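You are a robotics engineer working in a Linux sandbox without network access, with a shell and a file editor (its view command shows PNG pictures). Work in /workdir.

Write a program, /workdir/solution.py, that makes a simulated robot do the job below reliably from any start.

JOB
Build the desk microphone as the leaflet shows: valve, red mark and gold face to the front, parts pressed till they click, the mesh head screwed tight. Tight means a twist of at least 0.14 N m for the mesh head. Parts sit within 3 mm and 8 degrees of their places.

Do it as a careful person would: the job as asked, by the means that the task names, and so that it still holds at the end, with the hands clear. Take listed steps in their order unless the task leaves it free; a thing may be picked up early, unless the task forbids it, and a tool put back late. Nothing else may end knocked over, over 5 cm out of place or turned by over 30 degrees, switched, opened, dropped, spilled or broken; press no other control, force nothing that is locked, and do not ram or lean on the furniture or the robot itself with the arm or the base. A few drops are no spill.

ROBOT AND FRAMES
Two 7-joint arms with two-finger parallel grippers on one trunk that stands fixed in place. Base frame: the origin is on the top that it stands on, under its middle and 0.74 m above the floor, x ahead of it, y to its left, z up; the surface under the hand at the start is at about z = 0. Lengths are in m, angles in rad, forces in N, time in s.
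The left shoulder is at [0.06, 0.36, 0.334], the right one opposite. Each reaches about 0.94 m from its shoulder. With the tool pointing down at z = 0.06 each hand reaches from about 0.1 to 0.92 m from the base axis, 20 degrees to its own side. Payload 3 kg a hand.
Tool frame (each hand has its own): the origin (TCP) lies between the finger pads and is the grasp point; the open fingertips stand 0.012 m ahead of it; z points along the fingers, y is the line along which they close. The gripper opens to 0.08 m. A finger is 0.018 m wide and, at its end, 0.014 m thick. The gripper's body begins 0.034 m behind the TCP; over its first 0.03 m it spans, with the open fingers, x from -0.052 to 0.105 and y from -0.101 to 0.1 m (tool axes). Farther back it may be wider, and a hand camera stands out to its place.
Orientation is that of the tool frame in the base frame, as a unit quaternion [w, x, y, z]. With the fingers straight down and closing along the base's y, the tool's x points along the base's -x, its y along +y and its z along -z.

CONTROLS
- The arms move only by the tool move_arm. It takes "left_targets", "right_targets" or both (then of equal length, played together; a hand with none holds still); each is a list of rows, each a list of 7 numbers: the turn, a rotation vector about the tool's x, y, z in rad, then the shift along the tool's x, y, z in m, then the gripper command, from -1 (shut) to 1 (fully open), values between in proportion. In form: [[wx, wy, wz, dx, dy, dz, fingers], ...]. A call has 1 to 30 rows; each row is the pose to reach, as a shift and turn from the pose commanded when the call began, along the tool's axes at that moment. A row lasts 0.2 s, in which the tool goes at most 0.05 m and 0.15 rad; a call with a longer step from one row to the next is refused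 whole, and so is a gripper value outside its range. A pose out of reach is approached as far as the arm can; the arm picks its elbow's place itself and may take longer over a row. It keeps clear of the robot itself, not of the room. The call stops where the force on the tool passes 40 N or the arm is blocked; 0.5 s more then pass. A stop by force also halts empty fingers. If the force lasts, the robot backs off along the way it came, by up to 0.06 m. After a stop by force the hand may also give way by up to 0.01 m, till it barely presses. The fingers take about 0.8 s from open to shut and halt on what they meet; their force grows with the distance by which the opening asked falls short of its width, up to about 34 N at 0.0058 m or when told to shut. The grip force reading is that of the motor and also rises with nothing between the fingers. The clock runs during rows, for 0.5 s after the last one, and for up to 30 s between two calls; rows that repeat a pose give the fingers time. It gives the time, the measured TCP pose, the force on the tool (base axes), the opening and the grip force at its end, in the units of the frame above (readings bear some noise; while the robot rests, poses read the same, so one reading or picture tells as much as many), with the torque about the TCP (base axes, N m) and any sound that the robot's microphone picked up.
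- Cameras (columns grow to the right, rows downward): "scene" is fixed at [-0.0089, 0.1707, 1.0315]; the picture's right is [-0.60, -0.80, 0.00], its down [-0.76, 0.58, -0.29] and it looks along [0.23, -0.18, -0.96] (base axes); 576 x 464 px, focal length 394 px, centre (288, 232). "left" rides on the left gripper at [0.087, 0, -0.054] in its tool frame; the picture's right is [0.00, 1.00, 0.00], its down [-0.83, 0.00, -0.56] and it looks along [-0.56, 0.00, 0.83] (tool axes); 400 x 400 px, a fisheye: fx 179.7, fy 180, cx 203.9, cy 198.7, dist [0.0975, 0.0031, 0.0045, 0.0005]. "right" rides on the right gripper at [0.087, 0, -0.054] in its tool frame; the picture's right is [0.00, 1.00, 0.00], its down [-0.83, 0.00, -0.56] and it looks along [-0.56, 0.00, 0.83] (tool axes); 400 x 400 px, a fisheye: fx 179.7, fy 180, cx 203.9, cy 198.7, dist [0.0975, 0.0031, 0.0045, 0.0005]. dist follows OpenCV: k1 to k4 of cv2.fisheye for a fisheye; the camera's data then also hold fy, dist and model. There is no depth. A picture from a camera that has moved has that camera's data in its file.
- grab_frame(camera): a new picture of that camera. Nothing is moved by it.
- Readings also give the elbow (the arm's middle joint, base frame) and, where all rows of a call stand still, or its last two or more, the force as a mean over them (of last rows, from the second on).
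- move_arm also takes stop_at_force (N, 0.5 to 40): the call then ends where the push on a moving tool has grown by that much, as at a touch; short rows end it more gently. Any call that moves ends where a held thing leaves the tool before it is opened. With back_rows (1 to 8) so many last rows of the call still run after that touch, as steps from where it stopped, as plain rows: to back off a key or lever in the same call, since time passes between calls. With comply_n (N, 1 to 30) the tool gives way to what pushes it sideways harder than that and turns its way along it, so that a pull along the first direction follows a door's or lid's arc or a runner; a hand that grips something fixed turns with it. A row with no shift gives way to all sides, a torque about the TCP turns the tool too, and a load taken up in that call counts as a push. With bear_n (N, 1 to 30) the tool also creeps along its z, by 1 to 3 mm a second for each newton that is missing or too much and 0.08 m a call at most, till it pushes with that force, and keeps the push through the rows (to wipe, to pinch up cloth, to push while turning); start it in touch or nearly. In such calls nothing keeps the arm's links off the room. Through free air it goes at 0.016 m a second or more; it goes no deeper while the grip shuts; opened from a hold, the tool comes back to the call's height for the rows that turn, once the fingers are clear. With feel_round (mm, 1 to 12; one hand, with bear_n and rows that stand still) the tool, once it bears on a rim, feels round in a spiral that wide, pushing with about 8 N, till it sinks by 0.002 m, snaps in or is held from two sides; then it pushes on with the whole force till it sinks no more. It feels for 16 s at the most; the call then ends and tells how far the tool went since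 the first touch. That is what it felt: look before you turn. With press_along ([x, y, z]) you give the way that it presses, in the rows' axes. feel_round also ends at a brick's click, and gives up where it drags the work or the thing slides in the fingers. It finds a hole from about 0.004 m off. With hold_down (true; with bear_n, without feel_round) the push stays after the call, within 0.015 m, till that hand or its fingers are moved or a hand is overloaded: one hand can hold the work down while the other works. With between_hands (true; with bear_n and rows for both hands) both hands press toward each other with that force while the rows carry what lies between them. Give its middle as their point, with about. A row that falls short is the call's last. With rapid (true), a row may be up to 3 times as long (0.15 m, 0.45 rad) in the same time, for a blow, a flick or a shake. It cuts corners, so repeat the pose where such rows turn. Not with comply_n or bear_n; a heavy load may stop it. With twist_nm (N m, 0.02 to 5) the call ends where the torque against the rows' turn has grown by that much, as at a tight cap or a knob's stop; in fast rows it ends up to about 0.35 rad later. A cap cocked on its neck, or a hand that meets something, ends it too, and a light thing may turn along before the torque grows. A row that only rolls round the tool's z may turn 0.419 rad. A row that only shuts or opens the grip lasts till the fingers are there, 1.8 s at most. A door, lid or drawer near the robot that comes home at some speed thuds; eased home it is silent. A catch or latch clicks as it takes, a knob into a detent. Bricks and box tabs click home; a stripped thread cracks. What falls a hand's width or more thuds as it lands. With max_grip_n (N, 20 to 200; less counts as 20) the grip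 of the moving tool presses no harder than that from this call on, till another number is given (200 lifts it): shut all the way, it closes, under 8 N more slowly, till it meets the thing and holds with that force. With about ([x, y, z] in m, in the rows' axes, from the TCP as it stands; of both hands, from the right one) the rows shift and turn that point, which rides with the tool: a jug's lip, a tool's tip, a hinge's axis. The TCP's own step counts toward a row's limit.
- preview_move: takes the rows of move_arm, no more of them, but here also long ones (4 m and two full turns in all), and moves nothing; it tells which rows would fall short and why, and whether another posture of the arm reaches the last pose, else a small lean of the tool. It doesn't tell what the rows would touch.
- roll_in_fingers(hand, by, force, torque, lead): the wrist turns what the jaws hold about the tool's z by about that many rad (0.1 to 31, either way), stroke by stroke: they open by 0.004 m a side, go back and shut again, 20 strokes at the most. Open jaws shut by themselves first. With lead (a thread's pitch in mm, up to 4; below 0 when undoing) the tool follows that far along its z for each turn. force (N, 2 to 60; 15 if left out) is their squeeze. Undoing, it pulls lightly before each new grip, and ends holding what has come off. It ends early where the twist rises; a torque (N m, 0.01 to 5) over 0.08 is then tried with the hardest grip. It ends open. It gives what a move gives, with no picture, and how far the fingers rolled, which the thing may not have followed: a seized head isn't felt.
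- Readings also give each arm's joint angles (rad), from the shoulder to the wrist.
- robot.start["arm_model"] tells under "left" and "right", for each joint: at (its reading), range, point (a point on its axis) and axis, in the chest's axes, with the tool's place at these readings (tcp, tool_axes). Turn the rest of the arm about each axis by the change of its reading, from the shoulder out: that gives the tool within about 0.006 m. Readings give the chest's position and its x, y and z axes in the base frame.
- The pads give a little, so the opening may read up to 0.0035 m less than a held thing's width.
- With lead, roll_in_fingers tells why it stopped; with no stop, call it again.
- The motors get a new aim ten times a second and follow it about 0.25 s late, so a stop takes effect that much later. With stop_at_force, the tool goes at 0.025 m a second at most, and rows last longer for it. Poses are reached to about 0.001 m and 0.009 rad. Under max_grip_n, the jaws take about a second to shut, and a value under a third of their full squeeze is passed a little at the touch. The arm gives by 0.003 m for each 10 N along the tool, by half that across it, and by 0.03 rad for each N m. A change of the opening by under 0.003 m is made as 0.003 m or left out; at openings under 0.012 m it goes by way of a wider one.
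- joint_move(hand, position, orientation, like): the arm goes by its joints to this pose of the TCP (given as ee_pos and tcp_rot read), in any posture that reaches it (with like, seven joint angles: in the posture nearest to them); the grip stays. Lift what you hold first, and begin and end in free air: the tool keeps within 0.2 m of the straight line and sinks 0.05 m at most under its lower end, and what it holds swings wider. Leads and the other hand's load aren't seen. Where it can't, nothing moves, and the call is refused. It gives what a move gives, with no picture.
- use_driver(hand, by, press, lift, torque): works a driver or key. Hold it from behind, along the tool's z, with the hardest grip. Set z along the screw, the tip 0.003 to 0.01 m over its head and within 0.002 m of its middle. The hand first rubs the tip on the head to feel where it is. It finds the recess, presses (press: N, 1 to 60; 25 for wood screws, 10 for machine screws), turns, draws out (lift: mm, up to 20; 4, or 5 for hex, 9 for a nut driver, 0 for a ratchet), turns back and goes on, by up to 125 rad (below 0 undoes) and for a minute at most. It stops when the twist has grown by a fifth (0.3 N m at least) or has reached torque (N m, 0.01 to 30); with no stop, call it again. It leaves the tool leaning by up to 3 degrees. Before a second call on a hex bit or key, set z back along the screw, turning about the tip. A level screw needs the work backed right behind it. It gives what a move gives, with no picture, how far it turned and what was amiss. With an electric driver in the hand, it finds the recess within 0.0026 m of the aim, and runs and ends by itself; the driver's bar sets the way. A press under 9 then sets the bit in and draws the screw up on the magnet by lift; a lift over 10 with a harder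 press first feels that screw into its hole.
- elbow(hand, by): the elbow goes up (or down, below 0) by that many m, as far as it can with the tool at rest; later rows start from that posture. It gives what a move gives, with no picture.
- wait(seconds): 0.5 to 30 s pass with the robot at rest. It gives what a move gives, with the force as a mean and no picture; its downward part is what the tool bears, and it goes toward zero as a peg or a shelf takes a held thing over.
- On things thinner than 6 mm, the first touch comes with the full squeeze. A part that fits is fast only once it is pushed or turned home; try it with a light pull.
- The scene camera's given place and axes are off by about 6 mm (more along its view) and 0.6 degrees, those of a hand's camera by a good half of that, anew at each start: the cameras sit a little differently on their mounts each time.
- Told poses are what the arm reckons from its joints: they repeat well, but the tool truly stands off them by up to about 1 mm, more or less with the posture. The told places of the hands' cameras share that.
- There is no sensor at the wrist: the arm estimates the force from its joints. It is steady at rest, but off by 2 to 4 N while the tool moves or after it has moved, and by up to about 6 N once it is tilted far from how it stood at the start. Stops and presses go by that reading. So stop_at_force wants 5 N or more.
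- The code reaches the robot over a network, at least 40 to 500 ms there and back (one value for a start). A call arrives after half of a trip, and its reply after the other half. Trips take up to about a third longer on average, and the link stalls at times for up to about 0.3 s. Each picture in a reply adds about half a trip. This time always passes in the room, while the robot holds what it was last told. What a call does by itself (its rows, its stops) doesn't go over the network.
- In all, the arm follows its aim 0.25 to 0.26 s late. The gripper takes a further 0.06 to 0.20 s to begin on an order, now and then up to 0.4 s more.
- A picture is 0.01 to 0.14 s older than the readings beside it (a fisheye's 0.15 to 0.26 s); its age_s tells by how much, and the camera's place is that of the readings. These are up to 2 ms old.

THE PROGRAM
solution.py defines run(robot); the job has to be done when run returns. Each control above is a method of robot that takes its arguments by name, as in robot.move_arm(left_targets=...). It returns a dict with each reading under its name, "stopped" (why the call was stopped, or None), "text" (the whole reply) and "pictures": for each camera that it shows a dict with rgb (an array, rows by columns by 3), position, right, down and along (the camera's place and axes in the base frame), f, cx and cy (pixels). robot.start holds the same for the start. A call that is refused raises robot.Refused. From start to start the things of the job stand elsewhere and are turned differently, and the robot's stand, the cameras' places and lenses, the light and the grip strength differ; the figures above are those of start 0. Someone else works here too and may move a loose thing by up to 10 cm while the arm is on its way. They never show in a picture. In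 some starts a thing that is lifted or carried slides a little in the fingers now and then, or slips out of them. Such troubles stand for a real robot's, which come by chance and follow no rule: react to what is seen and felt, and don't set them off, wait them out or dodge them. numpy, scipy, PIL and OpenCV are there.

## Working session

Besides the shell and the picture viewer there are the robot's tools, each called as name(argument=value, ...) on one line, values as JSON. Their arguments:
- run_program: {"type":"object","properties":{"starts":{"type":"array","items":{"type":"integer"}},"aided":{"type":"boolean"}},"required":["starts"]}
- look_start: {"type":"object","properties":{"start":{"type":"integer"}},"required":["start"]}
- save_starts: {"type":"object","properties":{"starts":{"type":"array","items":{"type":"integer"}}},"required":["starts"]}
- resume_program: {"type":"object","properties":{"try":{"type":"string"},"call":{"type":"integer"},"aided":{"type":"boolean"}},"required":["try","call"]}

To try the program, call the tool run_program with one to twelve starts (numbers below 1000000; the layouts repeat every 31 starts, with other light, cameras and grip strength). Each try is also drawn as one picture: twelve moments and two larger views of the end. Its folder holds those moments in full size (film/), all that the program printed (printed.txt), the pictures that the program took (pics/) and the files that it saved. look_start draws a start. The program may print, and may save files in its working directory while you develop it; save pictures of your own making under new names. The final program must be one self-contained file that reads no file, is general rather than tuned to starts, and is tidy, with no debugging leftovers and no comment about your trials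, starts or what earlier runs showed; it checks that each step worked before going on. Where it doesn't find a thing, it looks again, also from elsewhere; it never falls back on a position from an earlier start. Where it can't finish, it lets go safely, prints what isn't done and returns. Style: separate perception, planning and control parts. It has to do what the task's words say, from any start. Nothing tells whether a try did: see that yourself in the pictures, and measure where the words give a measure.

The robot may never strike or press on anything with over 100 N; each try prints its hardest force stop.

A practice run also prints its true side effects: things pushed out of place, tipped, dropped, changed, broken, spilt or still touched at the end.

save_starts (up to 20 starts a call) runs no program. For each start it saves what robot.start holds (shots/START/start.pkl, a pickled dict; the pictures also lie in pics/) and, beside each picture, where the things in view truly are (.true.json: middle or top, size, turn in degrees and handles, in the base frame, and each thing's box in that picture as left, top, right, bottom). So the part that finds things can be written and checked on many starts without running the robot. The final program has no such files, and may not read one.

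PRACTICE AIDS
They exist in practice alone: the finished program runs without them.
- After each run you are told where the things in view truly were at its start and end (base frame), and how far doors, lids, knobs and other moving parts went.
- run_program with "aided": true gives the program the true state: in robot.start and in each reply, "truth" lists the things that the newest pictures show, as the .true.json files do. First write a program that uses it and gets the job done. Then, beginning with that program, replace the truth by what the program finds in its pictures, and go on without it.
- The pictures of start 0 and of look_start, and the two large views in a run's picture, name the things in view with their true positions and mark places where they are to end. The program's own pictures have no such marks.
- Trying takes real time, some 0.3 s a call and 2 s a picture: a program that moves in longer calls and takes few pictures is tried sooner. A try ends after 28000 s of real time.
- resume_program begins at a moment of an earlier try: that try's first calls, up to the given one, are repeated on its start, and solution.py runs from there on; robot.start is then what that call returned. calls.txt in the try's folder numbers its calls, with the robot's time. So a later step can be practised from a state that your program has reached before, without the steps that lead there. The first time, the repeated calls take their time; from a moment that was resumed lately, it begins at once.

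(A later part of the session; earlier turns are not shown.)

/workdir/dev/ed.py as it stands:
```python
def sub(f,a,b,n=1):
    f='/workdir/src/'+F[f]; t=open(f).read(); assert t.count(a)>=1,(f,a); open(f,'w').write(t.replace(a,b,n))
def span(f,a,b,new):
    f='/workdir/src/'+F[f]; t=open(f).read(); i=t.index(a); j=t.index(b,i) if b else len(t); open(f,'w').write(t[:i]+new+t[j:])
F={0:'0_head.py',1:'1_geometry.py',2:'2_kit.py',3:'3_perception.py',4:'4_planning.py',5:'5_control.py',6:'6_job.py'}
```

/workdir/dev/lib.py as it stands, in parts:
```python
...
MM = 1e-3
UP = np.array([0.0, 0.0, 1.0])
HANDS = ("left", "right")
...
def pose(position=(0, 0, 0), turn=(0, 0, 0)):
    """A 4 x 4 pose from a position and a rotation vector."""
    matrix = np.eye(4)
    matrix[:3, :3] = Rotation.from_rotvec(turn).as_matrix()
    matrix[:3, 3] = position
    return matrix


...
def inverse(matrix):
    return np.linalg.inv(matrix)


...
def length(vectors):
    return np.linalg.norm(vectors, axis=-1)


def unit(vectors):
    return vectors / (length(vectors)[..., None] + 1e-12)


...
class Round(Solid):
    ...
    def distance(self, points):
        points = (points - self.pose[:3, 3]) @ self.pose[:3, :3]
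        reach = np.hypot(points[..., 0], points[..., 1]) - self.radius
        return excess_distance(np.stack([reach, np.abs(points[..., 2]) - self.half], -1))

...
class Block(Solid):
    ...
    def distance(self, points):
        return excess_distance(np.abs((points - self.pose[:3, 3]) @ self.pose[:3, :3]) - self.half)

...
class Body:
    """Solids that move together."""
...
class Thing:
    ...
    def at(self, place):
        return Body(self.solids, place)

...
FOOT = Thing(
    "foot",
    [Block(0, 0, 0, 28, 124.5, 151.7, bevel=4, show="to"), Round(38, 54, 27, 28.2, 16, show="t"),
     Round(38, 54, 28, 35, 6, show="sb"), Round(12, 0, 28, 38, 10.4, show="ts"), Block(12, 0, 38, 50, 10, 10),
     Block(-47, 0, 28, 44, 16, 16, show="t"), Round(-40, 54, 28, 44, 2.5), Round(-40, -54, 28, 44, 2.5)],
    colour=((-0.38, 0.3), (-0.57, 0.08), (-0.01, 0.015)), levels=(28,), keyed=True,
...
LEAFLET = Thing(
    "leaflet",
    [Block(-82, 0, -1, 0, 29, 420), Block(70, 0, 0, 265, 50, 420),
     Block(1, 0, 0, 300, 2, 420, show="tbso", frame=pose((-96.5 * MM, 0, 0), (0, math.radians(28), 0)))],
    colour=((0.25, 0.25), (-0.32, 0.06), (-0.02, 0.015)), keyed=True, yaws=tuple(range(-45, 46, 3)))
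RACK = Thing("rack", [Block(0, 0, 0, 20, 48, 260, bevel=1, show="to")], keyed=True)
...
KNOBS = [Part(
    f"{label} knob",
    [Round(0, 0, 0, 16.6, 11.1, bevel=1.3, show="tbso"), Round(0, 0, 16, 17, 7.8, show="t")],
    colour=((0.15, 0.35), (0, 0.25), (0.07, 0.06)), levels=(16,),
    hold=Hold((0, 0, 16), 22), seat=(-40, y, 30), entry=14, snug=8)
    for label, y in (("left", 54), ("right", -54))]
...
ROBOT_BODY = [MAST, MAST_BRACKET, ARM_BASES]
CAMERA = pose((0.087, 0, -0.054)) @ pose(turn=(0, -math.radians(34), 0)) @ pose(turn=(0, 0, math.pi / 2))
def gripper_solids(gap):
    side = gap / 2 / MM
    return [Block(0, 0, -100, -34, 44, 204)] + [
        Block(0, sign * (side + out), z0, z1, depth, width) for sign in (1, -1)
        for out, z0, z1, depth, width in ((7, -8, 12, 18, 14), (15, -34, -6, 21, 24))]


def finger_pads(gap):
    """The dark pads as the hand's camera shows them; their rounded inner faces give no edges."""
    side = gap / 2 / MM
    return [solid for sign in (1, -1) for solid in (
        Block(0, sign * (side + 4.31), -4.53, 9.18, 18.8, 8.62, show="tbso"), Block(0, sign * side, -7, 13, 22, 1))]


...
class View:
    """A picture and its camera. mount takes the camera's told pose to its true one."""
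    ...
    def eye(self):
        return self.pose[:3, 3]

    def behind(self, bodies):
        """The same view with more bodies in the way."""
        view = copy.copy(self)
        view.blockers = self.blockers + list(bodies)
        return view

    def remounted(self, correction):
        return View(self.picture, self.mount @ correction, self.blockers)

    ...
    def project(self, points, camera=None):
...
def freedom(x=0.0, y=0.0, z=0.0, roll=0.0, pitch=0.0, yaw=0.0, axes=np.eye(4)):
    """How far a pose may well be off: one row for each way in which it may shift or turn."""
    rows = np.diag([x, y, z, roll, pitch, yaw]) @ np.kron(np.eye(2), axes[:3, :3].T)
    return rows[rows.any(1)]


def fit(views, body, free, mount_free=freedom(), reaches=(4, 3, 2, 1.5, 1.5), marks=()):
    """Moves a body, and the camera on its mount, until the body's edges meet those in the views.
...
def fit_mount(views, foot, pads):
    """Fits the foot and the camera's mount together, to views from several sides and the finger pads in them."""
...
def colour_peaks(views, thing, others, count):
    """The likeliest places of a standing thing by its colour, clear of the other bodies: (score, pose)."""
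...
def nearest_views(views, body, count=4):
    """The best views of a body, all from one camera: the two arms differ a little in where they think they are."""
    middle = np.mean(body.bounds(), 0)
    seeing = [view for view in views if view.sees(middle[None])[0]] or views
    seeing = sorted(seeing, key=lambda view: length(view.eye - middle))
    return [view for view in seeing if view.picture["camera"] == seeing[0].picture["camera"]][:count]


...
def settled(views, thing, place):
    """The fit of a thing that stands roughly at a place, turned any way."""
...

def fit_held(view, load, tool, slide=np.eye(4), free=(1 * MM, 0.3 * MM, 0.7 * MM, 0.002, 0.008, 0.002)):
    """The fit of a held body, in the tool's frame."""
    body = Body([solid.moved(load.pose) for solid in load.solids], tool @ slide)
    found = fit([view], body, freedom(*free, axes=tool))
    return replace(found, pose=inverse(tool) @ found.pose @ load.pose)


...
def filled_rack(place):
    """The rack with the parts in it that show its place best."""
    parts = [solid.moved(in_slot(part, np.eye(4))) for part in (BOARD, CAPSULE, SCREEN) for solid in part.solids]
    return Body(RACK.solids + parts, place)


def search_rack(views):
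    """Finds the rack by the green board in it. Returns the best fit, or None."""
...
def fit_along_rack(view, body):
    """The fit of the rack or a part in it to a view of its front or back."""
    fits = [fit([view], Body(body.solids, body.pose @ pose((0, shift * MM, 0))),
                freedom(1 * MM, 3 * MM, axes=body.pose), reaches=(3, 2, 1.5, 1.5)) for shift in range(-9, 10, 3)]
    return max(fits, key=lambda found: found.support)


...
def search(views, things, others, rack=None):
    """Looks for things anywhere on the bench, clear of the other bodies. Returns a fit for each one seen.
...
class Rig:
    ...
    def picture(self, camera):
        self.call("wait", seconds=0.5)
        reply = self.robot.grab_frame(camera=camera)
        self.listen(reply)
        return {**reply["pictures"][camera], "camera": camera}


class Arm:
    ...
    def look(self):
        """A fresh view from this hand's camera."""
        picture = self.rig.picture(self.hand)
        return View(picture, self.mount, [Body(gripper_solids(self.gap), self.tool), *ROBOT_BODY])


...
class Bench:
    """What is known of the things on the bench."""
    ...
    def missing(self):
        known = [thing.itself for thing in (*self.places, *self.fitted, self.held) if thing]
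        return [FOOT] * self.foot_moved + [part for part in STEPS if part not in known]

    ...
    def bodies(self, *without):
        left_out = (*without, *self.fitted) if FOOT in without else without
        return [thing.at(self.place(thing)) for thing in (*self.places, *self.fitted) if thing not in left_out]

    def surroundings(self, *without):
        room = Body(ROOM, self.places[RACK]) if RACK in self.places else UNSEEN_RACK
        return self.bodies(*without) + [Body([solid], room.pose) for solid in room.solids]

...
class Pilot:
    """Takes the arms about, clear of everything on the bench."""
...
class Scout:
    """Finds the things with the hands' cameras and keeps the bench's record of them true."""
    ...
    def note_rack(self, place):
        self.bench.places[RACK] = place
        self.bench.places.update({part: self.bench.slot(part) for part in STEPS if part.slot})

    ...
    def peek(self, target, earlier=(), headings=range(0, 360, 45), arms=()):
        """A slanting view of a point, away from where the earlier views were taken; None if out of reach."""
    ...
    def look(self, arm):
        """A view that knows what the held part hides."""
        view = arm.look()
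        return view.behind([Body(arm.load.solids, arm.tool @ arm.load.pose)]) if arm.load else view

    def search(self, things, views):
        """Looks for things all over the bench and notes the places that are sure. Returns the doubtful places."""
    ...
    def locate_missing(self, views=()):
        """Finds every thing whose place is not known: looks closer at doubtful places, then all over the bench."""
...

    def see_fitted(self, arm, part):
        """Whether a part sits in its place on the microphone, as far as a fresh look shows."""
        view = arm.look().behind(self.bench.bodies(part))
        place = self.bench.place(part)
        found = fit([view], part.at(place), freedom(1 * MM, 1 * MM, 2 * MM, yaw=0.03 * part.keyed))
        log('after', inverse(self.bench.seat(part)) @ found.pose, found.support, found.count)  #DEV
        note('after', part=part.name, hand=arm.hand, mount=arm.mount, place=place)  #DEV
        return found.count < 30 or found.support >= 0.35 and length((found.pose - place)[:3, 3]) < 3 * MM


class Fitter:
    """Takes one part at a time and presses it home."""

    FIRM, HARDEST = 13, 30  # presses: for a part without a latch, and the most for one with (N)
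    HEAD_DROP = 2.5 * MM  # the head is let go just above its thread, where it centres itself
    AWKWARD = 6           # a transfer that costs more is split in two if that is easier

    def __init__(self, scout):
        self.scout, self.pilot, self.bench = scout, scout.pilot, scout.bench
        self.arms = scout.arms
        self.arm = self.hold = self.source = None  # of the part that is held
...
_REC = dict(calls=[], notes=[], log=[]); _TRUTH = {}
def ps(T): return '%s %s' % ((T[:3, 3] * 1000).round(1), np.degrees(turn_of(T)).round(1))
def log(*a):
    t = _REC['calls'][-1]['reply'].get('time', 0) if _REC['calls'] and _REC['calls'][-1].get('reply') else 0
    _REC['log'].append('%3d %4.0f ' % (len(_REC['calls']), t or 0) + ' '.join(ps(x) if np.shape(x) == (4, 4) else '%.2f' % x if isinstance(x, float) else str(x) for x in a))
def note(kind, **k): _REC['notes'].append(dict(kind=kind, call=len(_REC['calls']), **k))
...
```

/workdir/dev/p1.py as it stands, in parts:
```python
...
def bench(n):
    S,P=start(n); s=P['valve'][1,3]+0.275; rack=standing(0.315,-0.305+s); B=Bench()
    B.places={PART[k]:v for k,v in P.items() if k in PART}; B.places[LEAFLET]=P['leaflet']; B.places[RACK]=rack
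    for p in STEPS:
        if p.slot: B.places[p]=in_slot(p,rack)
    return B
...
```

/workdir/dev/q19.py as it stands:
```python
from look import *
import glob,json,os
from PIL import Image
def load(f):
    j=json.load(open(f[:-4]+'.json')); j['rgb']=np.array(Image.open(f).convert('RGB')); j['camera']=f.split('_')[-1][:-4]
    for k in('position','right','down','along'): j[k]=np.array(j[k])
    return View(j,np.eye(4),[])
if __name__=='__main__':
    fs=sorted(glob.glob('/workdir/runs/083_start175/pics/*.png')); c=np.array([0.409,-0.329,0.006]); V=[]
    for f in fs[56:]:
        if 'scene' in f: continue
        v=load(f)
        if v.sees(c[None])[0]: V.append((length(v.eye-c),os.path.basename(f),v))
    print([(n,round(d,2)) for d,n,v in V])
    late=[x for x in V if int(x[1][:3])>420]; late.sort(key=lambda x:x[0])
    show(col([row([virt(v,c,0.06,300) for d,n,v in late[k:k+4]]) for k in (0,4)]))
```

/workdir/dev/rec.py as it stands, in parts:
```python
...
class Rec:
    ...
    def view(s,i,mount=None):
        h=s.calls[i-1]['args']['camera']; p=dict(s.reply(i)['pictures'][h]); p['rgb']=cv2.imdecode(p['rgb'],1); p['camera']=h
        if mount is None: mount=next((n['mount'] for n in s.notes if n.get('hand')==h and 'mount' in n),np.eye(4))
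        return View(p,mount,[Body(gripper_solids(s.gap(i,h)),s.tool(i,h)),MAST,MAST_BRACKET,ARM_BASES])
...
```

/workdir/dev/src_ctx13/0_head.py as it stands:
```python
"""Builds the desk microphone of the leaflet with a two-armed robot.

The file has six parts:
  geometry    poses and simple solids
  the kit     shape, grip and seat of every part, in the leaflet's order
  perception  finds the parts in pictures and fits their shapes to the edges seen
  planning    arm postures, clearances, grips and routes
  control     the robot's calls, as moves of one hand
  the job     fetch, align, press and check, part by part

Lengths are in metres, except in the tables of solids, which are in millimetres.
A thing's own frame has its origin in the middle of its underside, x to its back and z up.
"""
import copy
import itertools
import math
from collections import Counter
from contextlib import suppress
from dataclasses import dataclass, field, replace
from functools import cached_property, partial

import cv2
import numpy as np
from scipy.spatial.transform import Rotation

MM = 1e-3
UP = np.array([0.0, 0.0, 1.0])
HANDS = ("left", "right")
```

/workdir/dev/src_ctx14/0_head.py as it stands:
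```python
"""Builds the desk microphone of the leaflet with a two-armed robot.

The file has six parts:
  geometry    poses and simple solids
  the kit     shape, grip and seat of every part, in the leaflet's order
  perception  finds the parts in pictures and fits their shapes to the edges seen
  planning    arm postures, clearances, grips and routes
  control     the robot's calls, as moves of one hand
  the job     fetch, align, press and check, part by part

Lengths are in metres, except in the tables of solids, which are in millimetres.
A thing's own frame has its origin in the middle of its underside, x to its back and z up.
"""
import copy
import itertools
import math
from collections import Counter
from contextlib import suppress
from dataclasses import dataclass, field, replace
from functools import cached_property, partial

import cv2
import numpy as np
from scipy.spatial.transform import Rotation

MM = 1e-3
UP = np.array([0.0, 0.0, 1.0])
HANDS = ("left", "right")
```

```bash
cd /workdir && cp -r src dev/src_ctx15 && cat > dev/e.py <<'EOF'
from ed import *
span(6,'    def see_fitted(self, arm, part):','\n\nclass Fitter','''    def see_fitted(self, arm, part):
        """Whether a part sits in its place on the microphone. In doubt, it is looked at from other sides."""
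        place, views = self.bench.place(part), [arm.look()]
        note('after', part=part.name, hand=arm.hand, mount=arm.mount, place=place)  #DEV
        while not sits_at(views[-1].behind(self.bench.bodies(part)), part, place):
            if len(views) > 2 or not (view := self.peek(place[:3, 3] + UP * part.levels[0] * MM, views, arms=[arm])):
                return False
            views.append(view)
        return True
''')
sub(3,'def fit_held(view, load','''def sits_at(view, part, place):
    """Whether a part is at a place, as far as a view shows. One view tells little of its distance."""
    found = fit([view], part.at(place), freedom(1 * MM, 1 * MM, 2 * MM, yaw=0.03 * part.keyed))
    error, sight = (found.pose - place)[:3, 3], unit(place[:3, 3] - view.eye)
    log('after', error * 1000, found.support, found.count)  #DEV
    return found.count < 30 or found.support >= 0.35 and length(error - 0.6 * (error @ sight) * sight) < 3 * MM


def fit_held(view, load''')
EOF
cd dev && python e.py && cd .. && cat dev/exp.py | head -40; cat dev/q22.py; cat dev/build.py; ls runs/090_start202; sed -n 1,75p runs/090_start202/calls.txt | cut -c1-110
```

```text
"helpers for experiments"
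import sys, pickle, time, os
sys.path.insert(0,'/workdir/dev')
from lib import *
np.set_printoptions(precision=4,suppress=True,linewidth=170)
SHORT={'microphone foot':'foot','damper ring':'ring','green amplifier board':'board','body sleeve':'sleeve','transformer can':'can','microphone frame':'frame','glass valve':'valve','head plate':'plate','gold capsule':'capsule','mesh head':'head','cream knob':'knob','pop screen':'screen','microphone leaflet':'leaflet'}
def truths(lst):
    out={}
    for t in lst:
        n=SHORT.get(t['name'])
        if not n: continue
        if n=='knob': n='knob2' if 'knob1' in out else 'knob1'
        out[n]=standing(t['centre'][0],t['centre'][1],math.radians(t['yaw']+90),t['foot_top_z'][0])
    if 'board' in out and abs(out['board'][0,3]-0.32)<0.004: out['board'][0,3]-=0.004
    return out
HULL=dict(foot=[Block(0,0,0,28,125,152),Round(12,0,28,50,10),Block(-47,0,28,44,16,16),Round(-40,54,28,44,6),Round(-40,-54,28,44,6),Round(38,54,28,37,6)],
 ring=[Round(0,0,0,10,25)],can=[Round(0,0,0,32,15)],frame=[Round(0,0,0,22,27),Block(8,0,22,82,8,46)],board=[Block(0,0,0,56,8,40)],valve=[Round(0,0,0,46,9.5)],
 sleeve=[Round(0,0,0,70,27)],plate=[Round(0,0,0,21,27)],capsule=[Block(0,0,0,49,12,32)],head=[Round(0,0,0,63,27)],knob1=[Round(0,0,0,17,11)],knob2=[Round(0,0,0,17,11)],
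 screen=[Block(0,0,0,102,10,10),Block(0,0,102,172,10,70)],
 leaflet=[Block(0,0,0,300,6,420,frame=pose((-0.0965,0,0),(0,math.radians(28),0))),Block(70,0,0,265,50,420)])
PART=dict(foot=FOOT,ring=RING,can=CAN,frame=FRAME,board=BOARD,valve=VALVE,sleeve=SLEEVE,plate=PLATE,capsule=CAPSULE,head=HEAD,knob1=KNOBS[0],knob2=KNOBS[1],screen=SCREEN)
HULL['leaflet']=LEAFLET.solids
HULL.update({k:v.solids for k,v in PART.items()})
def room(P):
    s=P['valve'][1,3]+0.275 if 'valve' in P else 0
    return [Body([b],standing(0,s)) for b in[Block(315,-305,0,20,48,260),Block(400,-760,0,1500,1500,200),Block(830,0,0,1500,200,2000),Round(255,443,0,70,68),Block(300,650,0,200,400,200),Block(600,620,0,270,300,300)]]
CAM=pose((0.087,0,-0.054)); CAM[:3,:3]=np.array([[0,1,0],[-0.829,0,-0.559],[-0.559,0,0.829]]).T
def look_pose(target,dist,heading,tilt,ahead=math.radians(15)):
    "camera looks along heading, tilt from straight down; target 'ahead' off the tool z"
    d=np.array([math.cos(heading)*math.sin(tilt),math.sin(heading)*math.sin(tilt),-math.cos(tilt)])
    T=tool_pose((0,0,0),heading,tilt-ahead); T[:3,3]=np.array(target)-d*dist-T[:3,:3]@CAM[:3,3]; return T
class Dev(Rig):
    def __init__(s,robot,P):
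        super().__init__(robot); s.P=P; s.room=room(P); s.shots=[]; s.calls=0; s.done=[]; s.load={h:None for h in HANDS}
    def call(s,control,**a):
        r=super().call(control,**a); s.calls+=1
        if r.get('stopped'): print('  stop:',r['stopped'][:75] if 'commanded' in r['stopped'] else r['stopped'])
        return r
    def space(s,h,skip=(),gap=None):
        obs=s.room+[Body(HULL[n],T) for n,T in s.P.items() if n not in skip]
from exp import *
from types import SimpleNamespace as NS
import multiprocessing as mp
def bench_at(run,step):
    R=pickle.load(open(f'/workdir/runs/{run}/rec.pkl','rb'))
    S=[n for n in R['notes'] if n['kind']=='state' and n['step'].startswith(step)][0]
    T={t.name:t for t in [FOOT,RACK,LEAFLET,*STEPS]}; b=Bench()
    b.places.update({T[n]:np.array(p) for n,p in S['places'].items()}); b.fitted.update({T[n]:np.array(p) for n,p in S['fitted'].items()})
    return b
def fitter_for(b):
    rig=NS(arms={h:NS(hand=h,barred=[],joints=REST_POSTURE,load=None,opening=0.05) for h in HANDS}); return Fitter(Scout(Pilot(rig,b)))
def one(a):
    run,k=a; R=np.random.default_rng(k); b=bench_at(run,'fit the gold capsule'); del b.places[CAPSULE]
    lying=[t for t in FALLEN if t.part is CAPSULE][k%2]
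    while True:
        src=standing(R.uniform(0.2,0.45),R.uniform(-0.38,0.1),R.uniform(-3.14,3.14))
        if min(o.distance(src[:3,3]+UP*0.006) for o in b.bodies())>0.035: break
    b.places[lying]=src; f=fitter_for(b); t=time.time(); p=f.righting(lying,src,[])
    s='%s %d src %s cost %.1f'%(run,k%2,ps(src),p.cost)
    if p.hand: s+=' %s pitch %.0f'%(p.hand,-math.degrees(math.asin(p.take.low[2,0])))+' setlean %.0f'%math.degrees(math.acos(-(p.target@inverse(src)@p.take.low)[2,2]))
    if p.cost>12:
        spots=parking_spots(b.obstacles(lying),3); c=[f.righting(lying,standing(*spots[0],y),[]).cost for y in np.radians(np.arange(0,360,45))]; s+=' parked %s'%np.round(c,0)
    return s+' %.0fs'%(time.time()-t)
if __name__=='__main__':
    runs=['076_start%d'%n for n in (147,149,151,152,155,157)]
    with mp.Pool(4) as P:
        for s in P.map(one,[(r,4*i+k) for i,r in enumerate(runs) for k in range(4)]): print(s)
"build.py [dev|final]: dev/lib.py always; solution.py with or without the development lines"
import glob, sys
text = "\n\n".join(open(f).read().strip("\n") + "\n" for f in sorted(glob.glob('/workdir/src/*.py')))
open('/workdir/dev/lib.py', 'w').write(text + open('/workdir/dev/hooks.py').read())
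final = "".join(l for l in text.splitlines(True) if not l.rstrip().endswith("#DEV"))
if sys.argv[1:] == ['final']:
    open('/workdir/solution.py', 'w').write(final)
elif sys.argv[1:] == ['dev']:
    open('/workdir/solution.py', 'w').write(text + open('/workdir/dev/hooks.py').read())
print(final.count("\n"), "lines")
calls.txt
film
film.png
pics
printed.txt
solution.py
1 2.6 s joint_move
2 3.8 s wait
3 3.9 s grab_frame
4 6.7 s joint_move
5 7.9 s wait
6 8.0 s grab_frame
7 10.8 s joint_move
8 12.8 s joint_move
9 15.4 s joint_move
10 16.5 s wait
11 16.7 s grab_frame
12 19.4 s joint_move
13 20.5 s wait
14 20.6 s grab_frame
15 23.3 s joint_move
16 24.4 s wait
17 24.6 s grab_frame
18 27.2 s joint_move
19 28.3 s wait
20 28.4 s grab_frame
21 31.8 s joint_move
22 32.9 s wait
23 33.0 s grab_frame
24 36.3 s joint_move
25 38.3 s joint_move
26 40.3 s joint_move
27 42.1 s joint_move
28 43.3 s wait
29 43.4 s grab_frame
30 46.1 s joint_move
31 47.2 s wait
32 47.4 s grab_frame
33 50.0 s joint_move
34 51.2 s wait
35 51.3 s grab_frame
36 54.0 s joint_move
37 55.1 s wait
38 55.2 s grab_frame
39 58.7 s joint_move
40 59.9 s wait
41 60.0 s grab_frame
42 62.9 s joint_move
43 64.9 s joint_move
44 67.3 s joint_move
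45 69.8 s joint_move
46 70.9 s wait
47 71.0 s grab_frame
48 82.3 s joint_move
49 84.0 s joint_move
50 85.9 s joint_move
51 87.8 s joint_move
52 89.0 s wait
53 89.1 s grab_frame
54 93.9 s move_arm
55 96.5 s joint_move
56 99.2 s joint_move
57 102.1 s joint_move
58 104.8 s joint_move
59 105.9 s wait
60 106.1 s grab_frame
61 107.7 s move_arm
62 109.5 s move_arm
63 110.7 s wait
64 110.8 s grab_frame
65 111.7 s move_arm
66 113.5 s move_arm
67 114.7 s move_arm
68 116.1 s move_arm
69 117.2 s wait
70 117.4 s grab_frame
71 120.8 s joint_move
72 121.9 s wait
73 122.0 s grab_frame
74 125.0 s move_arm
75 125.9 s move_arm
```

```bash
cd /workdir && python dev/build.py && cat > dev/q26.py <<'EOF'
"replay of the survey from a run's pictures"
from q19 import *
import lib
from types import SimpleNamespace as NS
def survey(run):
    fs=[f for f in sorted(glob.glob(f'/workdir/runs/{run}/pics/*.png')) if not os.path.basename(f).startswith('000')]
    V=[load(f) for f in fs[:13]]; b=Bench(); over=V[:2]
    foot,rack=search(over,[FOOT],ROBOT_BODY).get(FOOT),search_rack(over); lf=colour_peaks(over,LEAFLET,ROBOT_BODY,1)
    b.places.update({FOOT:foot.pose,LEAFLET:lf[0][1]}); views=[]; M={}; i=2
    for h in HANDS:
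        vs=[]
        while len(vs)<5 and V[i].picture['camera']==h: vs.append(V[i]); i+=1
        pads=[Body(finger_pads(0.0799),v.pose@inverse(CAMERA)) for v in vs]
        f=fit_mount(vs,b.places[FOOT],pads); M[h]=f.mount; b.places[FOOT]=f.pose; views+=[v.remounted(f.mount) for v in vs]
    views+=[View(v.picture,M[v.picture['camera']]) for v in over]
    R=filled_rack(rack.pose); v=View(V[i].picture,M[V[i].picture['camera']]); views.append(v); R.pose=fit_along_rack(v,R).pose
    found=fit(nearest_views(views,R),R,freedom(3*MM,1*MM,yaw=0.003))
    s=Scout(Pilot(NS(arms={}),b)); s.note_rack(found.pose)
    return s,views,M
if __name__=='__main__':
    for run in sys.argv[1:]:
        s,views,M=survey(run); b=s.bench; print(run,'leaflet',ps(b.places[LEAFLET]))
        things=b.missing(); vs=[v.behind(b.bodies(*things)) for v in views]; others=ROBOT_BODY+b.surroundings(*things)
        pk=colour_peaks(vs,KNOBS[0],others,8)
        for sc,p in pk:
            f=settled(vs,KNOBS[0],p); print('  peak %.2f'%sc,ps(p),'->',ps(f.pose),'sup %.2f close %d n %d'%(f.support,f.close,f.count),'leaflet dist %.0f'%(1000*LEAFLET.at(b.places[LEAFLET]).distance(f.pose[:3,3]+UP*0.008)))
        for t,f in search(vs,things,others,b.places[RACK]).items(): print('  ',t.name,ps(f.pose),'%.2f %.2f %d'%(f.support,f.colour,f.close))
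EOF
cd dev && grep -n "def log" -A8 hooks.py | head -30; time python q26.py 090_start202 090_start204 083_start171
```

```text
2482 lines
7:def log(*a):
8-    t = _REC['calls'][-1]['reply'].get('time', 0) if _REC['calls'] and _REC['calls'][-1].get('reply') else 0
9-    _REC['log'].append('%3d %4.0f ' % (len(_REC['calls']), t or 0) + ' '.join(ps(x) if np.shape(x) == (4, 4) else '%.2f' % x if isinstance(x, float) else str(x) for x in a))
10-def note(kind, **k): _REC['notes'].append(dict(kind=kind, call=len(_REC['calls']), **k))
11-def truth_of(rig, *names):
12-    return ' '.join('%s %s/%.0f/%s' % (t['name'][-5:], t['yaw'], t['foot_top_z'][0] * 1000, t.get('tilt')) for t in rig.readings.get('truth') or () if t['name'] in names)
13-def true_slide(arm, part, first=False):
14-    key = {'green board': 'board', 'left knob': 'knob', 'right knob': 'knob'}.get(part.name, part.name)
15-    ts = [t for t in arm.rig.readings.get('truth') or () if t['name'].endswith(key)]
090_start202 leaflet [546.  10.   0.] [0. 0. 6.]
  peak 0.58 [393. 127.   0.] [0. 0. 0.] -> [394.79 130.57   0.  ] [0.   0.   0.01] sup 0.70 close 2 n 112 leaflet dist 42
  peak 0.44 [180. 205.   0.] [0. 0. 0.] -> [181.82 206.63   0.  ] [0. 0. 0.] sup 0.64 close 0 n 56 leaflet dist 246
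  peak 0.31 [ 126. -209.    0.] [0. 0. 0.] -> [ 125.47 -210.27    0.  ] [0. 0. 0.] sup 0.36 close 2 n 76 leaflet dist 345
  peak 0.27 [ 573. -194.    0.] [0. 0. 0.] -> [ 574.46 -185.87    0.  ] [0. 0. 0.] sup 0.50 close 0 n 8 leaflet dist 37
  peak 0.26 [453. -50.   0.] [0. 0. 0.] -> [456.2  -52.53   0.  ] [ 0.  0. -0.] sup 0.27 close 4 n 80 leaflet dist 3
  peak 0.24 [339.  94.   0.] [0. 0. 0.] -> [338.53  93.66   0.  ] [0. 0. 0.] sup 0.30 close 3 n 116 leaflet dist 101
  peak 0.24 [ 597. -191.    0.] [0. 0. 0.] -> [ 603.56 -193.29    0.  ] [ 0.  0. -0.] sup 0.25 close 0 n 18 leaflet dist 9
  peak 0.22 [450. 127.   0.] [0. 0. 0.] -> [443.97 130.54   0.  ] [ 0.  0. -0.] sup 0.27 close 2 n 10 leaflet dist 1
   damper ring [103.55 -12.98   0.  ] [0.   0.   0.02] 0.94 0.72 2
   transformer can [335.12  85.28   0.  ] [ 0.  0. -0.] 0.80 0.74 3
   frame [ 116.14 -198.11    0.  ] [0.   0.   9.09] 0.78 0.66 1
   left knob [394.79 130.57   0.  ] [0.   0.   0.01] 0.70 0.58 2
   mesh head [105.58  95.29   0.  ] [0.   0.   0.04] 0.73 0.50 1
   head plate [ 232.74 -323.55    0.  ] [ 0.    0.   10.41] 0.62 0.67 1
   body sleeve [111.23 214.21   0.  ] [0.   0.   0.03] 0.68 0.39 0
   right knob [181.82 206.63   0.  ] [0. 0. 0.] 0.64 0.44 0
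090_start204 leaflet [561.  31.   0.] [ 0.  0. -6.]
  peak 0.50 [387. 193.   0.] [0. 0. 0.] -> [388.64 195.67   0.  ] [0.   0.   0.02] sup 0.71 close 2 n 112 leaflet dist 92
  peak 0.30 [612. 259.   0.] [0. 0. 0.] -> [612. 259.   0.] [0. 0. 0.] sup 0.00 close 0 n 0 leaflet dist 29
  peak 0.28 [447. -98.   0.] [0. 0. 0.] -> [ 459.8  -102.77    0.  ] [0. 0. 0.] sup 0.49 close 3 n 25 leaflet dist 3
  peak 0.28 [399. 142.   0.] [0. 0. 0.] -> [388.85 135.95   0.  ] [ 0.  0. -0.] sup 0.42 close 3 n 115 leaflet dist 86
  peak 0.28 [ 444. -116.    0.] [0. 0. 0.] -> [ 445.76 -118.77    0.  ] [0. 0. 0.] sup 0.36 close 4 n 102 leaflet dist 6
  peak 0.27 [591. 259.   0.] [0. 0. 0.] -> [591. 259.   0.] [0. 0. 0.] sup 0.00 close 0 n 0 leaflet dist 44
  peak 0.26 [456.  -2.   0.] [0. 0. 0.] -> [468.89   1.94   0.  ] [0. 0. 0.] sup 0.38 close 4 n 24 leaflet dist 1
  peak 0.26 [ 135. -152.    0.] [0. 0. 0.] -> [ 138.89 -149.53    0.  ] [ 0.    0.   -0.01] sup 0.34 close 2 n 76 leaflet dist 305
   damper ring [137.65 116.13   0.  ] [0.   0.   0.04] 0.95 0.70 2
   transformer can [391.38 133.24   0.  ] [0.   0.   0.01] 0.92 0.72 4
   left knob [388.64 195.67   0.  ] [0.   0.   0.02] 0.71 0.50 2
   frame [ 131.23 -135.44    0.  ] [  0.     0.   -35.88] 0.61 0.57 1
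   mesh head [ 132.93 -248.91    0.  ] [0. 0. 0.] 0.68 0.31 0
   body sleeve [308.45 333.55   0.  ] [0.   0.   0.05] 0.59 0.44 0
   right knob [ 459.8  -102.77    0.  ] [0. 0. 0.] 0.49 0.28 3
083_start171 leaflet [546.  13.   0.] [0. 0. 6.]
  peak 0.56 [396. 127.   0.] [0. 0. 0.] -> [396.18 128.73   0.  ] [0.   0.   0.01] sup 0.87 close 3 n 112 leaflet dist 41
  peak 0.39 [183. 205.   0.] [0. 0. 0.] -> [182.37 207.97   0.  ] [0.   0.   0.01] sup 0.67 close 0 n 55 leaflet dist 246
  peak 0.29 [ 126. -209.    0.] [0. 0. 0.] -> [ 125.76 -209.92    0.  ] [ 0.  0. -0.] sup 0.40 close 2 n 73 leaflet dist 345
  peak 0.29 [ 549. -194.    0.] [0. 0. 0.] -> [ 547.78 -192.31    0.  ] [0. 0. 0.] sup 0.23 close 0 n 14 leaflet dist 48
  peak 0.28 [ 462. -137.    0.] [0. 0. 0.] -> [ 476.56 -143.18    0.  ] [ 0.  0. -0.] sup 0.48 close 2 n 16 leaflet dist 4
  peak 0.24 [528. 220.   0.] [0. 0. 0.] -> [528. 220.   0.] [0. 0. 0.] sup 0.00 close 0 n 0 leaflet dist 41
  peak 0.24 [453. -50.   0.] [0. 0. 0.] -> [457.04 -52.02   0.  ] [0. 0. 0.] sup 0.22 close 4 n 76 leaflet dist 3
  peak 0.24 [348. 103.   0.] [0. 0. 0.] -> [350.16  94.27   0.  ] [ 0.  0. -0.] sup 0.19 close 3 n 114 leaflet dist 90
   damper ring [105.3  -11.96   0.  ] [0.   0.   0.05] 0.96 0.57 2
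   transformer can [335.95  86.59   0.  ] [0. 0. 0.] 0.81 0.70 3
   left knob [396.18 128.73   0.  ] [0.   0.   0.01] 0.87 0.56 3
   frame [ 116.18 -196.41    0.  ] [0.   0.   9.34] 0.77 0.65 1
   mesh head [107.89  95.4    0.  ] [0.   0.   0.03] 0.77 0.52 1
   head plate [ 233.51 -322.86    0.  ] [ 0.   0.  10.4] 0.59 0.65 0
   right knob [182.37 207.97   0.  ] [0.   0.   0.01] 0.67 0.39 0
   body sleeve [113.   215.45   0.  ] [0.   0.   0.03] 0.64 0.42 0
real	0m25.213s
user	0m25.145s
sys	0m0.174s
```

```bash
cd /workdir/dev && cat > q27.py <<'EOF'
from q26 import *
def rest_of(run,s,views,M,verbose=True):
    "locate_missing with the run's later pictures as peeks"
    fs=[f for f in sorted(glob.glob(f'/workdir/runs/{run}/pics/*.png')) if not os.path.basename(f).startswith('000')][len(views):]
    def peek(target,earlier=(),**k):
        v=load(fs[0]); v=View(v.picture,M[v.picture['camera']]); d=v.project(target[None])[0]
        ok=abs(d[0]-204)<25 and 60<d[1]<200 and length(v.eye-target)<0.42
        print('   peek',(target*1000).round(),os.path.basename(fs[0]),d.round(),'%.2f'%length(v.eye-target),ok)
        if ok: fs.pop(0); return v
    s.peek=peek; lib._REC['log'].clear()
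    try: s.locate_missing(views)
    except Exception as e: print('   EXC',repr(e))
    if verbose: print('\n'.join(l for l in lib._REC['log'] if 'search' in l))
    return s.bench
if __name__=='__main__':
    for run in sys.argv[1:]:
        print(run); s,views,M=survey(run); b=rest_of(run,s,views,M)
EOF
time python q27.py 090_start202 083_start171 090_start204
```

```text
090_start202
   peek [111. 214.  30.] 066_right.png [201. 169.] 0.20 True
   peek [182. 207.  30.] 076_left.png [ 57. 218.] 0.31 False
   peek [182. 208.  30.] 076_left.png [ 57. 218.] 0.31 False
   peek [182. 208.  30.] 076_left.png [ 57. 218.] 0.31 False
   peek [160. 220.  20.] 076_left.png [ 71. 219.] 0.33 False
   peek [160. -40.  20.] 076_left.png [160.  92.] 0.11 False
   peek [ 160. -300.   20.] 076_left.png [ 609. -179.] 0.23 False
   peek [340. 220.  20.] 076_left.png [-41. 174.] 0.36 False
   peek [340. -40.  20.] 076_left.png [-126.  -77.] 0.20 False
   peek [ 340. -300.   20.] 076_left.png [ 366. -799.] 0.28 False
   EXC Trouble('not to be seen: right knob')
  0    0 search damper ring [103.5 -13.    0. ] [0. 0. 0.] 0.94 0.72 2
  0    0 search transformer can [335.1  85.3   0. ] [ 0.  0. -0.] 0.80 0.74 3
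  0    0 search frame [ 116.1 -198.1    0. ] [0.  0.  9.1] 0.78 0.66 1
  0    0 search left knob [394.8 130.6   0. ] [0. 0. 0.] 0.70 0.58 2
  0    0 search mesh head [105.6  95.3   0. ] [0. 0. 0.] 0.73 0.50 1
  0    0 search head plate [ 232.7 -323.6    0. ] [ 0.   0.  10.4] 0.62 0.67 1
  0    0 search body sleeve [111.2 214.2   0. ] [0. 0. 0.] 0.68 0.39 0
  0    0 search right knob [181.8 206.6   0. ] [0. 0. 0.] 0.64 0.44 0
  0    0 search body sleeve [114.9 214.8   0. ] [0.  0.  0.1] 0.65 0.40 1
  0    0 search right knob [181.7 207.6   0. ] [0. 0. 0.] 0.53 0.47 1
  0    0 search right knob [181.7 207.6   0. ] [0. 0. 0.] 0.53 0.47 1
  0    0 search right knob [181.7 207.6   0. ] [0. 0. 0.] 0.53 0.47 1
  0    0 search right knob [181.7 207.6   0. ] [0. 0. 0.] 0.53 0.47 1
  0    0 search right knob [181.7 207.6   0. ] [0. 0. 0.] 0.53 0.47 1
  0    0 search right knob [181.7 207.6   0. ] [0. 0. 0.] 0.53 0.47 1
  0    0 search right knob [181.7 207.6   0. ] [0. 0. 0.] 0.53 0.47 1
  0    0 search right knob [181.7 207.6   0. ] [0. 0. 0.] 0.53 0.47 1
  0    0 search right knob [181.7 207.6   0. ] [0. 0. 0.] 0.53 0.47 1
083_start171
   peek [ 234. -323.   30.] 061_left.png [202. 166.] 0.20 True
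   peek [182. 208.  30.] 068_right.png [138. 167.] 0.21 False
   peek [113. 215.  30.] 068_right.png [202. 170.] 0.20 True
  0    0 search damper ring [105.3 -12.    0. ] [0.  0.  0.1] 0.96 0.57 2
  0    0 search transformer can [336.   86.6   0. ] [0. 0. 0.] 0.81 0.70 3
  0    0 search left knob [396.2 128.7   0. ] [0. 0. 0.] 0.87 0.56 3
  0    0 search frame [ 116.2 -196.4    0. ] [0.  0.  9.3] 0.77 0.65 1
  0    0 search mesh head [107.9  95.4   0. ] [0. 0. 0.] 0.77 0.52 1
  0    0 search head plate [ 233.5 -322.9    0. ] [ 0.   0.  10.4] 0.59 0.65 0
  0    0 search right knob [182.4 208.    0. ] [0. 0. 0.] 0.67 0.39 0
  0    0 search body sleeve [113.  215.4   0. ] [0. 0. 0.] 0.64 0.42 0
  0    0 search head plate [ 233.4 -322.7    0. ] [ 0.   0.  10.5] 0.65 0.69 1
  0    0 search body sleeve [115.  215.3   0. ] [0.  0.  0.1] 0.75 0.46 1
  0    0 search right knob [182.5 206.9   0. ] [ 0.  0. -0.] 0.66 0.41 1
090_start204
   peek [ 133. -249.   30.] 066_right.png [ 499. -480.] 0.51 False
   peek [308. 334.  30.] 066_right.png [199. 167.] 0.20 True
   peek [ 133. -249.   30.] 074_left.png [202. 169.] 0.20 True
   peek [142. 220.  30.] 082_right.png [198. 168.] 0.20 True
  0    0 search damper ring [137.7 116.1   0. ] [0. 0. 0.] 0.95 0.70 2
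  0    0 search transformer can [391.4 133.2   0. ] [0. 0. 0.] 0.92 0.72 4
  0    0 search left knob [388.6 195.7   0. ] [0. 0. 0.] 0.71 0.50 2
  0    0 search frame [ 131.2 -135.4    0. ] [  0.    0.  -35.9] 0.61 0.57 1
  0    0 search mesh head [ 132.9 -248.9    0. ] [0. 0. 0.] 0.68 0.31 0
  0    0 search body sleeve [308.5 333.5   0. ] [0. 0. 0.] 0.59 0.44 0
  0    0 search right knob [ 459.8 -102.8    0. ] [0. 0. 0.] 0.49 0.28 3
  0    0 search body sleeve [307.7 333.3   0. ] [0.  0.  0.1] 0.63 0.41 1
  0    0 search mesh head [ 132.9 -248.9    0. ] [0. 0. 0.] 0.68 0.31 0
  0    0 search head plate [ 133.5 -248.     0. ] [  0.    0.  -13.2] 0.78 0.70 1
  0    0 search mesh head [142.4 219.9   0. ] [0. 0. 0.] 0.58 0.51 0
  0    0 search mesh head [148.4 212.8   0. ] [0.  0.  0.1] 0.75 0.51 1
real	0m38.548s
user	0m38.534s
sys	0m0.240s
```

```bash
cd /workdir && sed -n 1,173p src/5_control.py; cat dev/q25.py
```

```text
# ======================================================================================
# Control
# ======================================================================================

REFUSED = "the robot refused the move"
FELL_SHORT = "the pose is out of reach"
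GRIP_STIFFNESS = 34 / 0.0058  # N for each metre by which the opening asked falls short of the thing's width
ARM_GIVE = np.array([0.15, 0.15, 0.3]) * MM  # for each newton on the tool, along its axes


class Trouble(Exception):
    """A step went wrong in a way that calls for a fresh look and another try."""


class Defect(Exception):
    """The work is faulty in a way that another try would not mend."""


def brief(stopped):
    """The gist of the robot's words on why it stopped."""
    return stopped.split(": ", 1)[-1].split(";")[0]


class Rig:
    """The robot and its latest readings."""

    def __init__(self, robot):
        self.robot, self.readings = robot, robot.start
        self.latched = 0  # latches heard to take, less those heard to come loose
        self.arms = {hand: Arm(self, hand) for hand in HANDS}

    def call(self, control, **arguments):
        self.readings = getattr(self.robot, control)(**arguments)
        self.listen(self.readings)
        return self.readings

    def listen(self, reply):
        sounds = str(reply.get("heard", ""))
        self.latched += sounds.count("snap") - sounds.count("pop")

    def picture(self, camera):
        self.call("wait", seconds=0.5)
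        reply = self.robot.grab_frame(camera=camera)
        self.listen(reply)
        return {**reply["pictures"][camera], "camera": camera}


class Arm:
    """One arm. aim is the tool pose last commanded, which the robot holds to within its friction."""

    def __init__(self, rig, hand):
        self.rig, self.hand = rig, hand
        self.aim, self.opening = self.tool, self.gap
        self.mount = np.eye(4)  # takes the camera's told pose to its true one
        self.load = None        # the held body, in the tool's frame
        self.gripped = None     # the same, as it sat when the fingers closed
        self.barred = []        # tool poses that the robot would not go to

    def reading(self, name):
        return self.rig.readings[f"{self.hand}_{name}"]

    @property
    def tool(self):
        w, x, y, z = self.reading("tcp_rot")
        return pose(self.reading("ee_pos"), Rotation.from_quat([x, y, z, w]).as_rotvec())

    @property
    def joints(self):
        return np.array(self.reading("joint angles"))

    @property
    def gap(self):
        return self.reading("finger_gap")

    @property
    def force(self):
        return np.array(self.reading("wrist_force"))

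    def row(self, tool):
        change = inverse(self.aim) @ tool
        fingers = min(1.0, max(-1.0, self.opening / 0.04 - 1))
        return [*map(float, turn_of(change)), *map(float, change[:3, 3]), float(fingers)]

    def play(self, tools, **options):
        """Runs one call through tool poses on a straight line. Returns why it stopped, or None."""
        try:
            reply = self.rig.call("move_arm", **{f"{self.hand}_targets": [self.row(t) for t in tools]}, **options)
        except self.rig.robot.Refused:
            return REFUSED
        stopped = reply["stopped"] or (FELL_SHORT if f"{self.hand} hand out of reach" in reply["text"] else None)
        if not stopped:
            self.aim = tools[-1]
        elif "on the row's line" in stopped:
            way = (tools[-1] - self.aim)[:3, 3]
            self.aim = between(self.aim, tools[-1], (self.tool - self.aim)[:3, 3] @ way / (way @ way + 1e-12))
        else:
            self.aim = self.tool
        return stopped

    def move(self, goal, speed, **options):
        """Moves the tool straight to a pose. Returns why it stopped, or None."""
        shift, turn = apart(goal, self.aim)
        count = max(1, math.ceil(shift / (0.2 * speed)), math.ceil(turn / 0.06))
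        tools = [between(self.aim, goal, k / count) for k in range(1, count + 1)]
        for first in range(0, count, 30):
            if stopped := self.play(tools[first:first + 30], **options):
                if stopped == FELL_SHORT:
                    self.barred.append(goal)
                return stopped
        return None

    def rise(self, height, speed=0.08, **options):
        return self.move(raised(self.aim, height), speed, **options)

    def settle(self, goal, speed, **options):
        """Moves to a pose and makes up for what the tool then still stands off it."""
        stopped = self.move(goal, speed, **options)
        error = (self.tool - goal)[:3, 3]
        if not stopped and length(error) > 0.5 * MM:
            self.aim = pose(0.8 * error) @ goal
            stopped = self.move(goal, speed)
        return stopped

    def fingers(self, opening, rows=1, **options):
        self.opening = opening
        return self.play([self.aim] * rows, **options)

    def push(self, force):
        """Presses straight down harder by a force, and gives way to what clearly pushes sideways."""
        aside, axes = self.force[:2], self.aim[:3, :3]
        change = np.append(unit(aside) * max(length(aside) - 2, 0), -force)
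        return self.move(pose(axes @ (ARM_GIVE * (change @ axes))) @ self.aim, 0.01)

    def ease(self):
        """Takes the aim back to where the tool stands, so that it presses no more."""
        return self.move(pose((self.tool - self.aim)[:3, 3]) @ self.aim, 0.02)

    def swing(self, joints, tool=None):
        """Moves by the joints to a posture, or to a tool pose near it. Returns why it stopped, or None."""
        tool = arm_frames(self.hand, joints)[TOOL] if tool is None else tool
        x, y, z, w = Rotation.from_matrix(tool[:3, :3]).as_quat().tolist()
        try:
            reply = self.rig.call("joint_move", hand=self.hand, position=tool[:3, 3].tolist(),
                                  orientation=[w, x, y, z], like=np.asarray(joints).tolist())
        except self.rig.robot.Refused:
            note('refused', hand=self.hand, start=self.joints, goal=joints, other=self.rig.arms[other_hand(self.hand)].joints)  #DEV
            return REFUSED
        self.aim = self.tool if reply["stopped"] else tool
        return reply["stopped"]

    def edge_to(self, joints):
        """Moves to a posture near by. Close to the robot's body only straight moves are let through."""
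        tool, stopped = arm_frames(self.hand, joints)[TOOL], self.swing(joints)
        if stopped == REFUSED and np.abs(joints - self.joints).max() < 0.12:
            return self.move(tool, 0.025, stop_at_force=15) and REFUSED
        return stopped

    def follow(self, path):
        """Moves through postures. Returns why it stopped, or None."""
        for goal in path:
            for leg in direct_legs(self.hand, self.joints, goal):
                stopped = self.swing(leg)
                if stopped == REFUSED:
                    steps = np.linspace(self.joints, leg, 5)[1:]
                    stopped = next(filter(None, map(self.edge_to, steps)), None)
                if stopped:
                    return stopped
        return None

    def look(self):
        """A fresh view from this hand's camera."""
        picture = self.rig.picture(self.hand)
        return View(picture, self.mount, [Body(gripper_solids(self.gap), self.tool), *ROBOT_BODY])
from q19 import *
ims=[]
run,c=sys.argv[1],np.array(eval(sys.argv[2]))
V=[load(f) for f in sorted(glob.glob(f'/workdir/runs/{run}/pics/*.png')) if 'scene' not in f]
V=[v for v in V if length(v.eye-c)<0.3][int(sys.argv[3]):][:8]
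show(col([row([virt(v,c,float(sys.argv[4]),300) for v in V[k:k+4]]) for k in range(0,len(V),4)]))
```

```bash
cd /workdir/dev && python - <<'EOF'
t=open('q26.py').read()
t=t.replace("def survey(run):","_load=load\ndef load(f):\n    v=_load(f); return View(v.picture,np.eye(4),[Body(gripper_solids(0.0799),v.pose@inverse(CAMERA)),*ROBOT_BODY])\ndef survey(run):")
t=t.replace("View(v.picture,M[v.picture['camera']]) for","View(v.picture,M[v.picture['camera']],v.blockers) for").replace("v=View(V[i].picture,M[V[i].picture['camera']])","v=View(V[i].picture,M[V[i].picture['camera']],V[i].blockers)")
open('q26.py','w').write(t)
t=open('q27.py').read()
t=t.replace("v=View(v.picture,M[v.picture['camera']]);","v=View(v.picture,M[v.picture['camera']],v.blockers);")
open('q27.py','w').write(t)
EOF
time python q27.py 090_start202 083_start171 090_start204 | grep -v "ring\|frame\| can"
```

```text
090_start202
   peek [182. 207.  30.] 066_right.png [138. 164.] 0.21 False
   peek [111. 214.  30.] 066_right.png [201. 169.] 0.20 True
  0    0 search head plate [ 232.8 -323.6    0. ] [ 0.   0.  10.4] 0.72 0.72 1
  0    0 search left knob [394.8 130.6   0. ] [0. 0. 0.] 0.70 0.63 2
  0    0 search mesh head [105.6  95.3   0. ] [0. 0. 0.] 0.73 0.50 1
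  0    0 search right knob [181.8 206.6   0. ] [0. 0. 0.] 0.64 0.55 0
  0    0 search body sleeve [111.2 214.2   0. ] [0. 0. 0.] 0.68 0.39 0
  0    0 search right knob [181.7 207.5   0. ] [0. 0. 0.] 0.72 0.54 1
  0    0 search body sleeve [114.9 214.8   0. ] [0.  0.  0.1] 0.68 0.41 1
083_start171
   peek [ 234. -323.   30.] 061_left.png [202. 166.] 0.20 True
   peek [182. 208.  30.] 068_right.png [138. 167.] 0.21 False
   peek [113. 215.  30.] 068_right.png [202. 170.] 0.20 True
  0    0 search left knob [396.2 128.7   0. ] [0. 0. 0.] 0.87 0.57 3
  0    0 search head plate [ 233.5 -322.9    0. ] [ 0.   0.  10.1] 0.77 0.73 0
  0    0 search mesh head [107.9  95.4   0. ] [0. 0. 0.] 0.77 0.52 1
  0    0 search right knob [182.4 208.    0. ] [0. 0. 0.] 0.67 0.46 0
  0    0 search body sleeve [113.  215.4   0. ] [0. 0. 0.] 0.65 0.41 0
  0    0 search head plate [ 233.4 -322.7    0. ] [ 0.   0.  10.3] 0.80 0.76 1
  0    0 search body sleeve [115.  215.3   0. ] [0.  0.  0.1] 0.76 0.46 1
  0    0 search right knob [182.1 206.5   0. ] [0. 0. 0.] 0.68 0.45 1
090_start204
   peek [ 133. -249.   30.] 066_right.png [ 499. -480.] 0.51 False
   peek [308. 334.  30.] 066_right.png [199. 167.] 0.20 True
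   peek [ 460. -101.   30.] 074_left.png [470.  91.] 0.36 False
   peek [ 133. -249.   30.] 074_left.png [202. 169.] 0.20 True
   peek [142. 220.  30.] 082_right.png [198. 168.] 0.20 True
  0    0 search left knob [388.6 195.7   0. ] [0. 0. 0.] 0.71 0.56 2
  0    0 search mesh head [ 132.9 -248.9    0. ] [0. 0. 0.] 0.68 0.32 0
  0    0 search body sleeve [308.5 333.5   0. ] [0. 0. 0.] 0.59 0.44 0
  0    0 search right knob [ 459.8 -101.     0. ] [ 0.  0. -0.] 0.47 0.28 4
  0    0 search right knob [187.5 296.8   0. ] [0. 0. 0.] 0.70 0.38 1
  0    0 search body sleeve [307.7 333.3   0. ] [0. 0. 0.] 0.66 0.41 1
  0    0 search mesh head [ 132.9 -248.9    0. ] [0. 0. 0.] 0.68 0.32 0
  0    0 search head plate [ 133.6 -248.     0. ] [  0.    0.  -13.3] 0.80 0.70 1
  0    0 search mesh head [142.4 219.9   0. ] [0. 0. 0.] 0.58 0.51 0
  0    0 search mesh head [148.4 212.8   0. ] [0.  0.  0.1] 0.74 0.51 1
real	0m35.763s
user	0m35.729s
sys	0m0.170s
```

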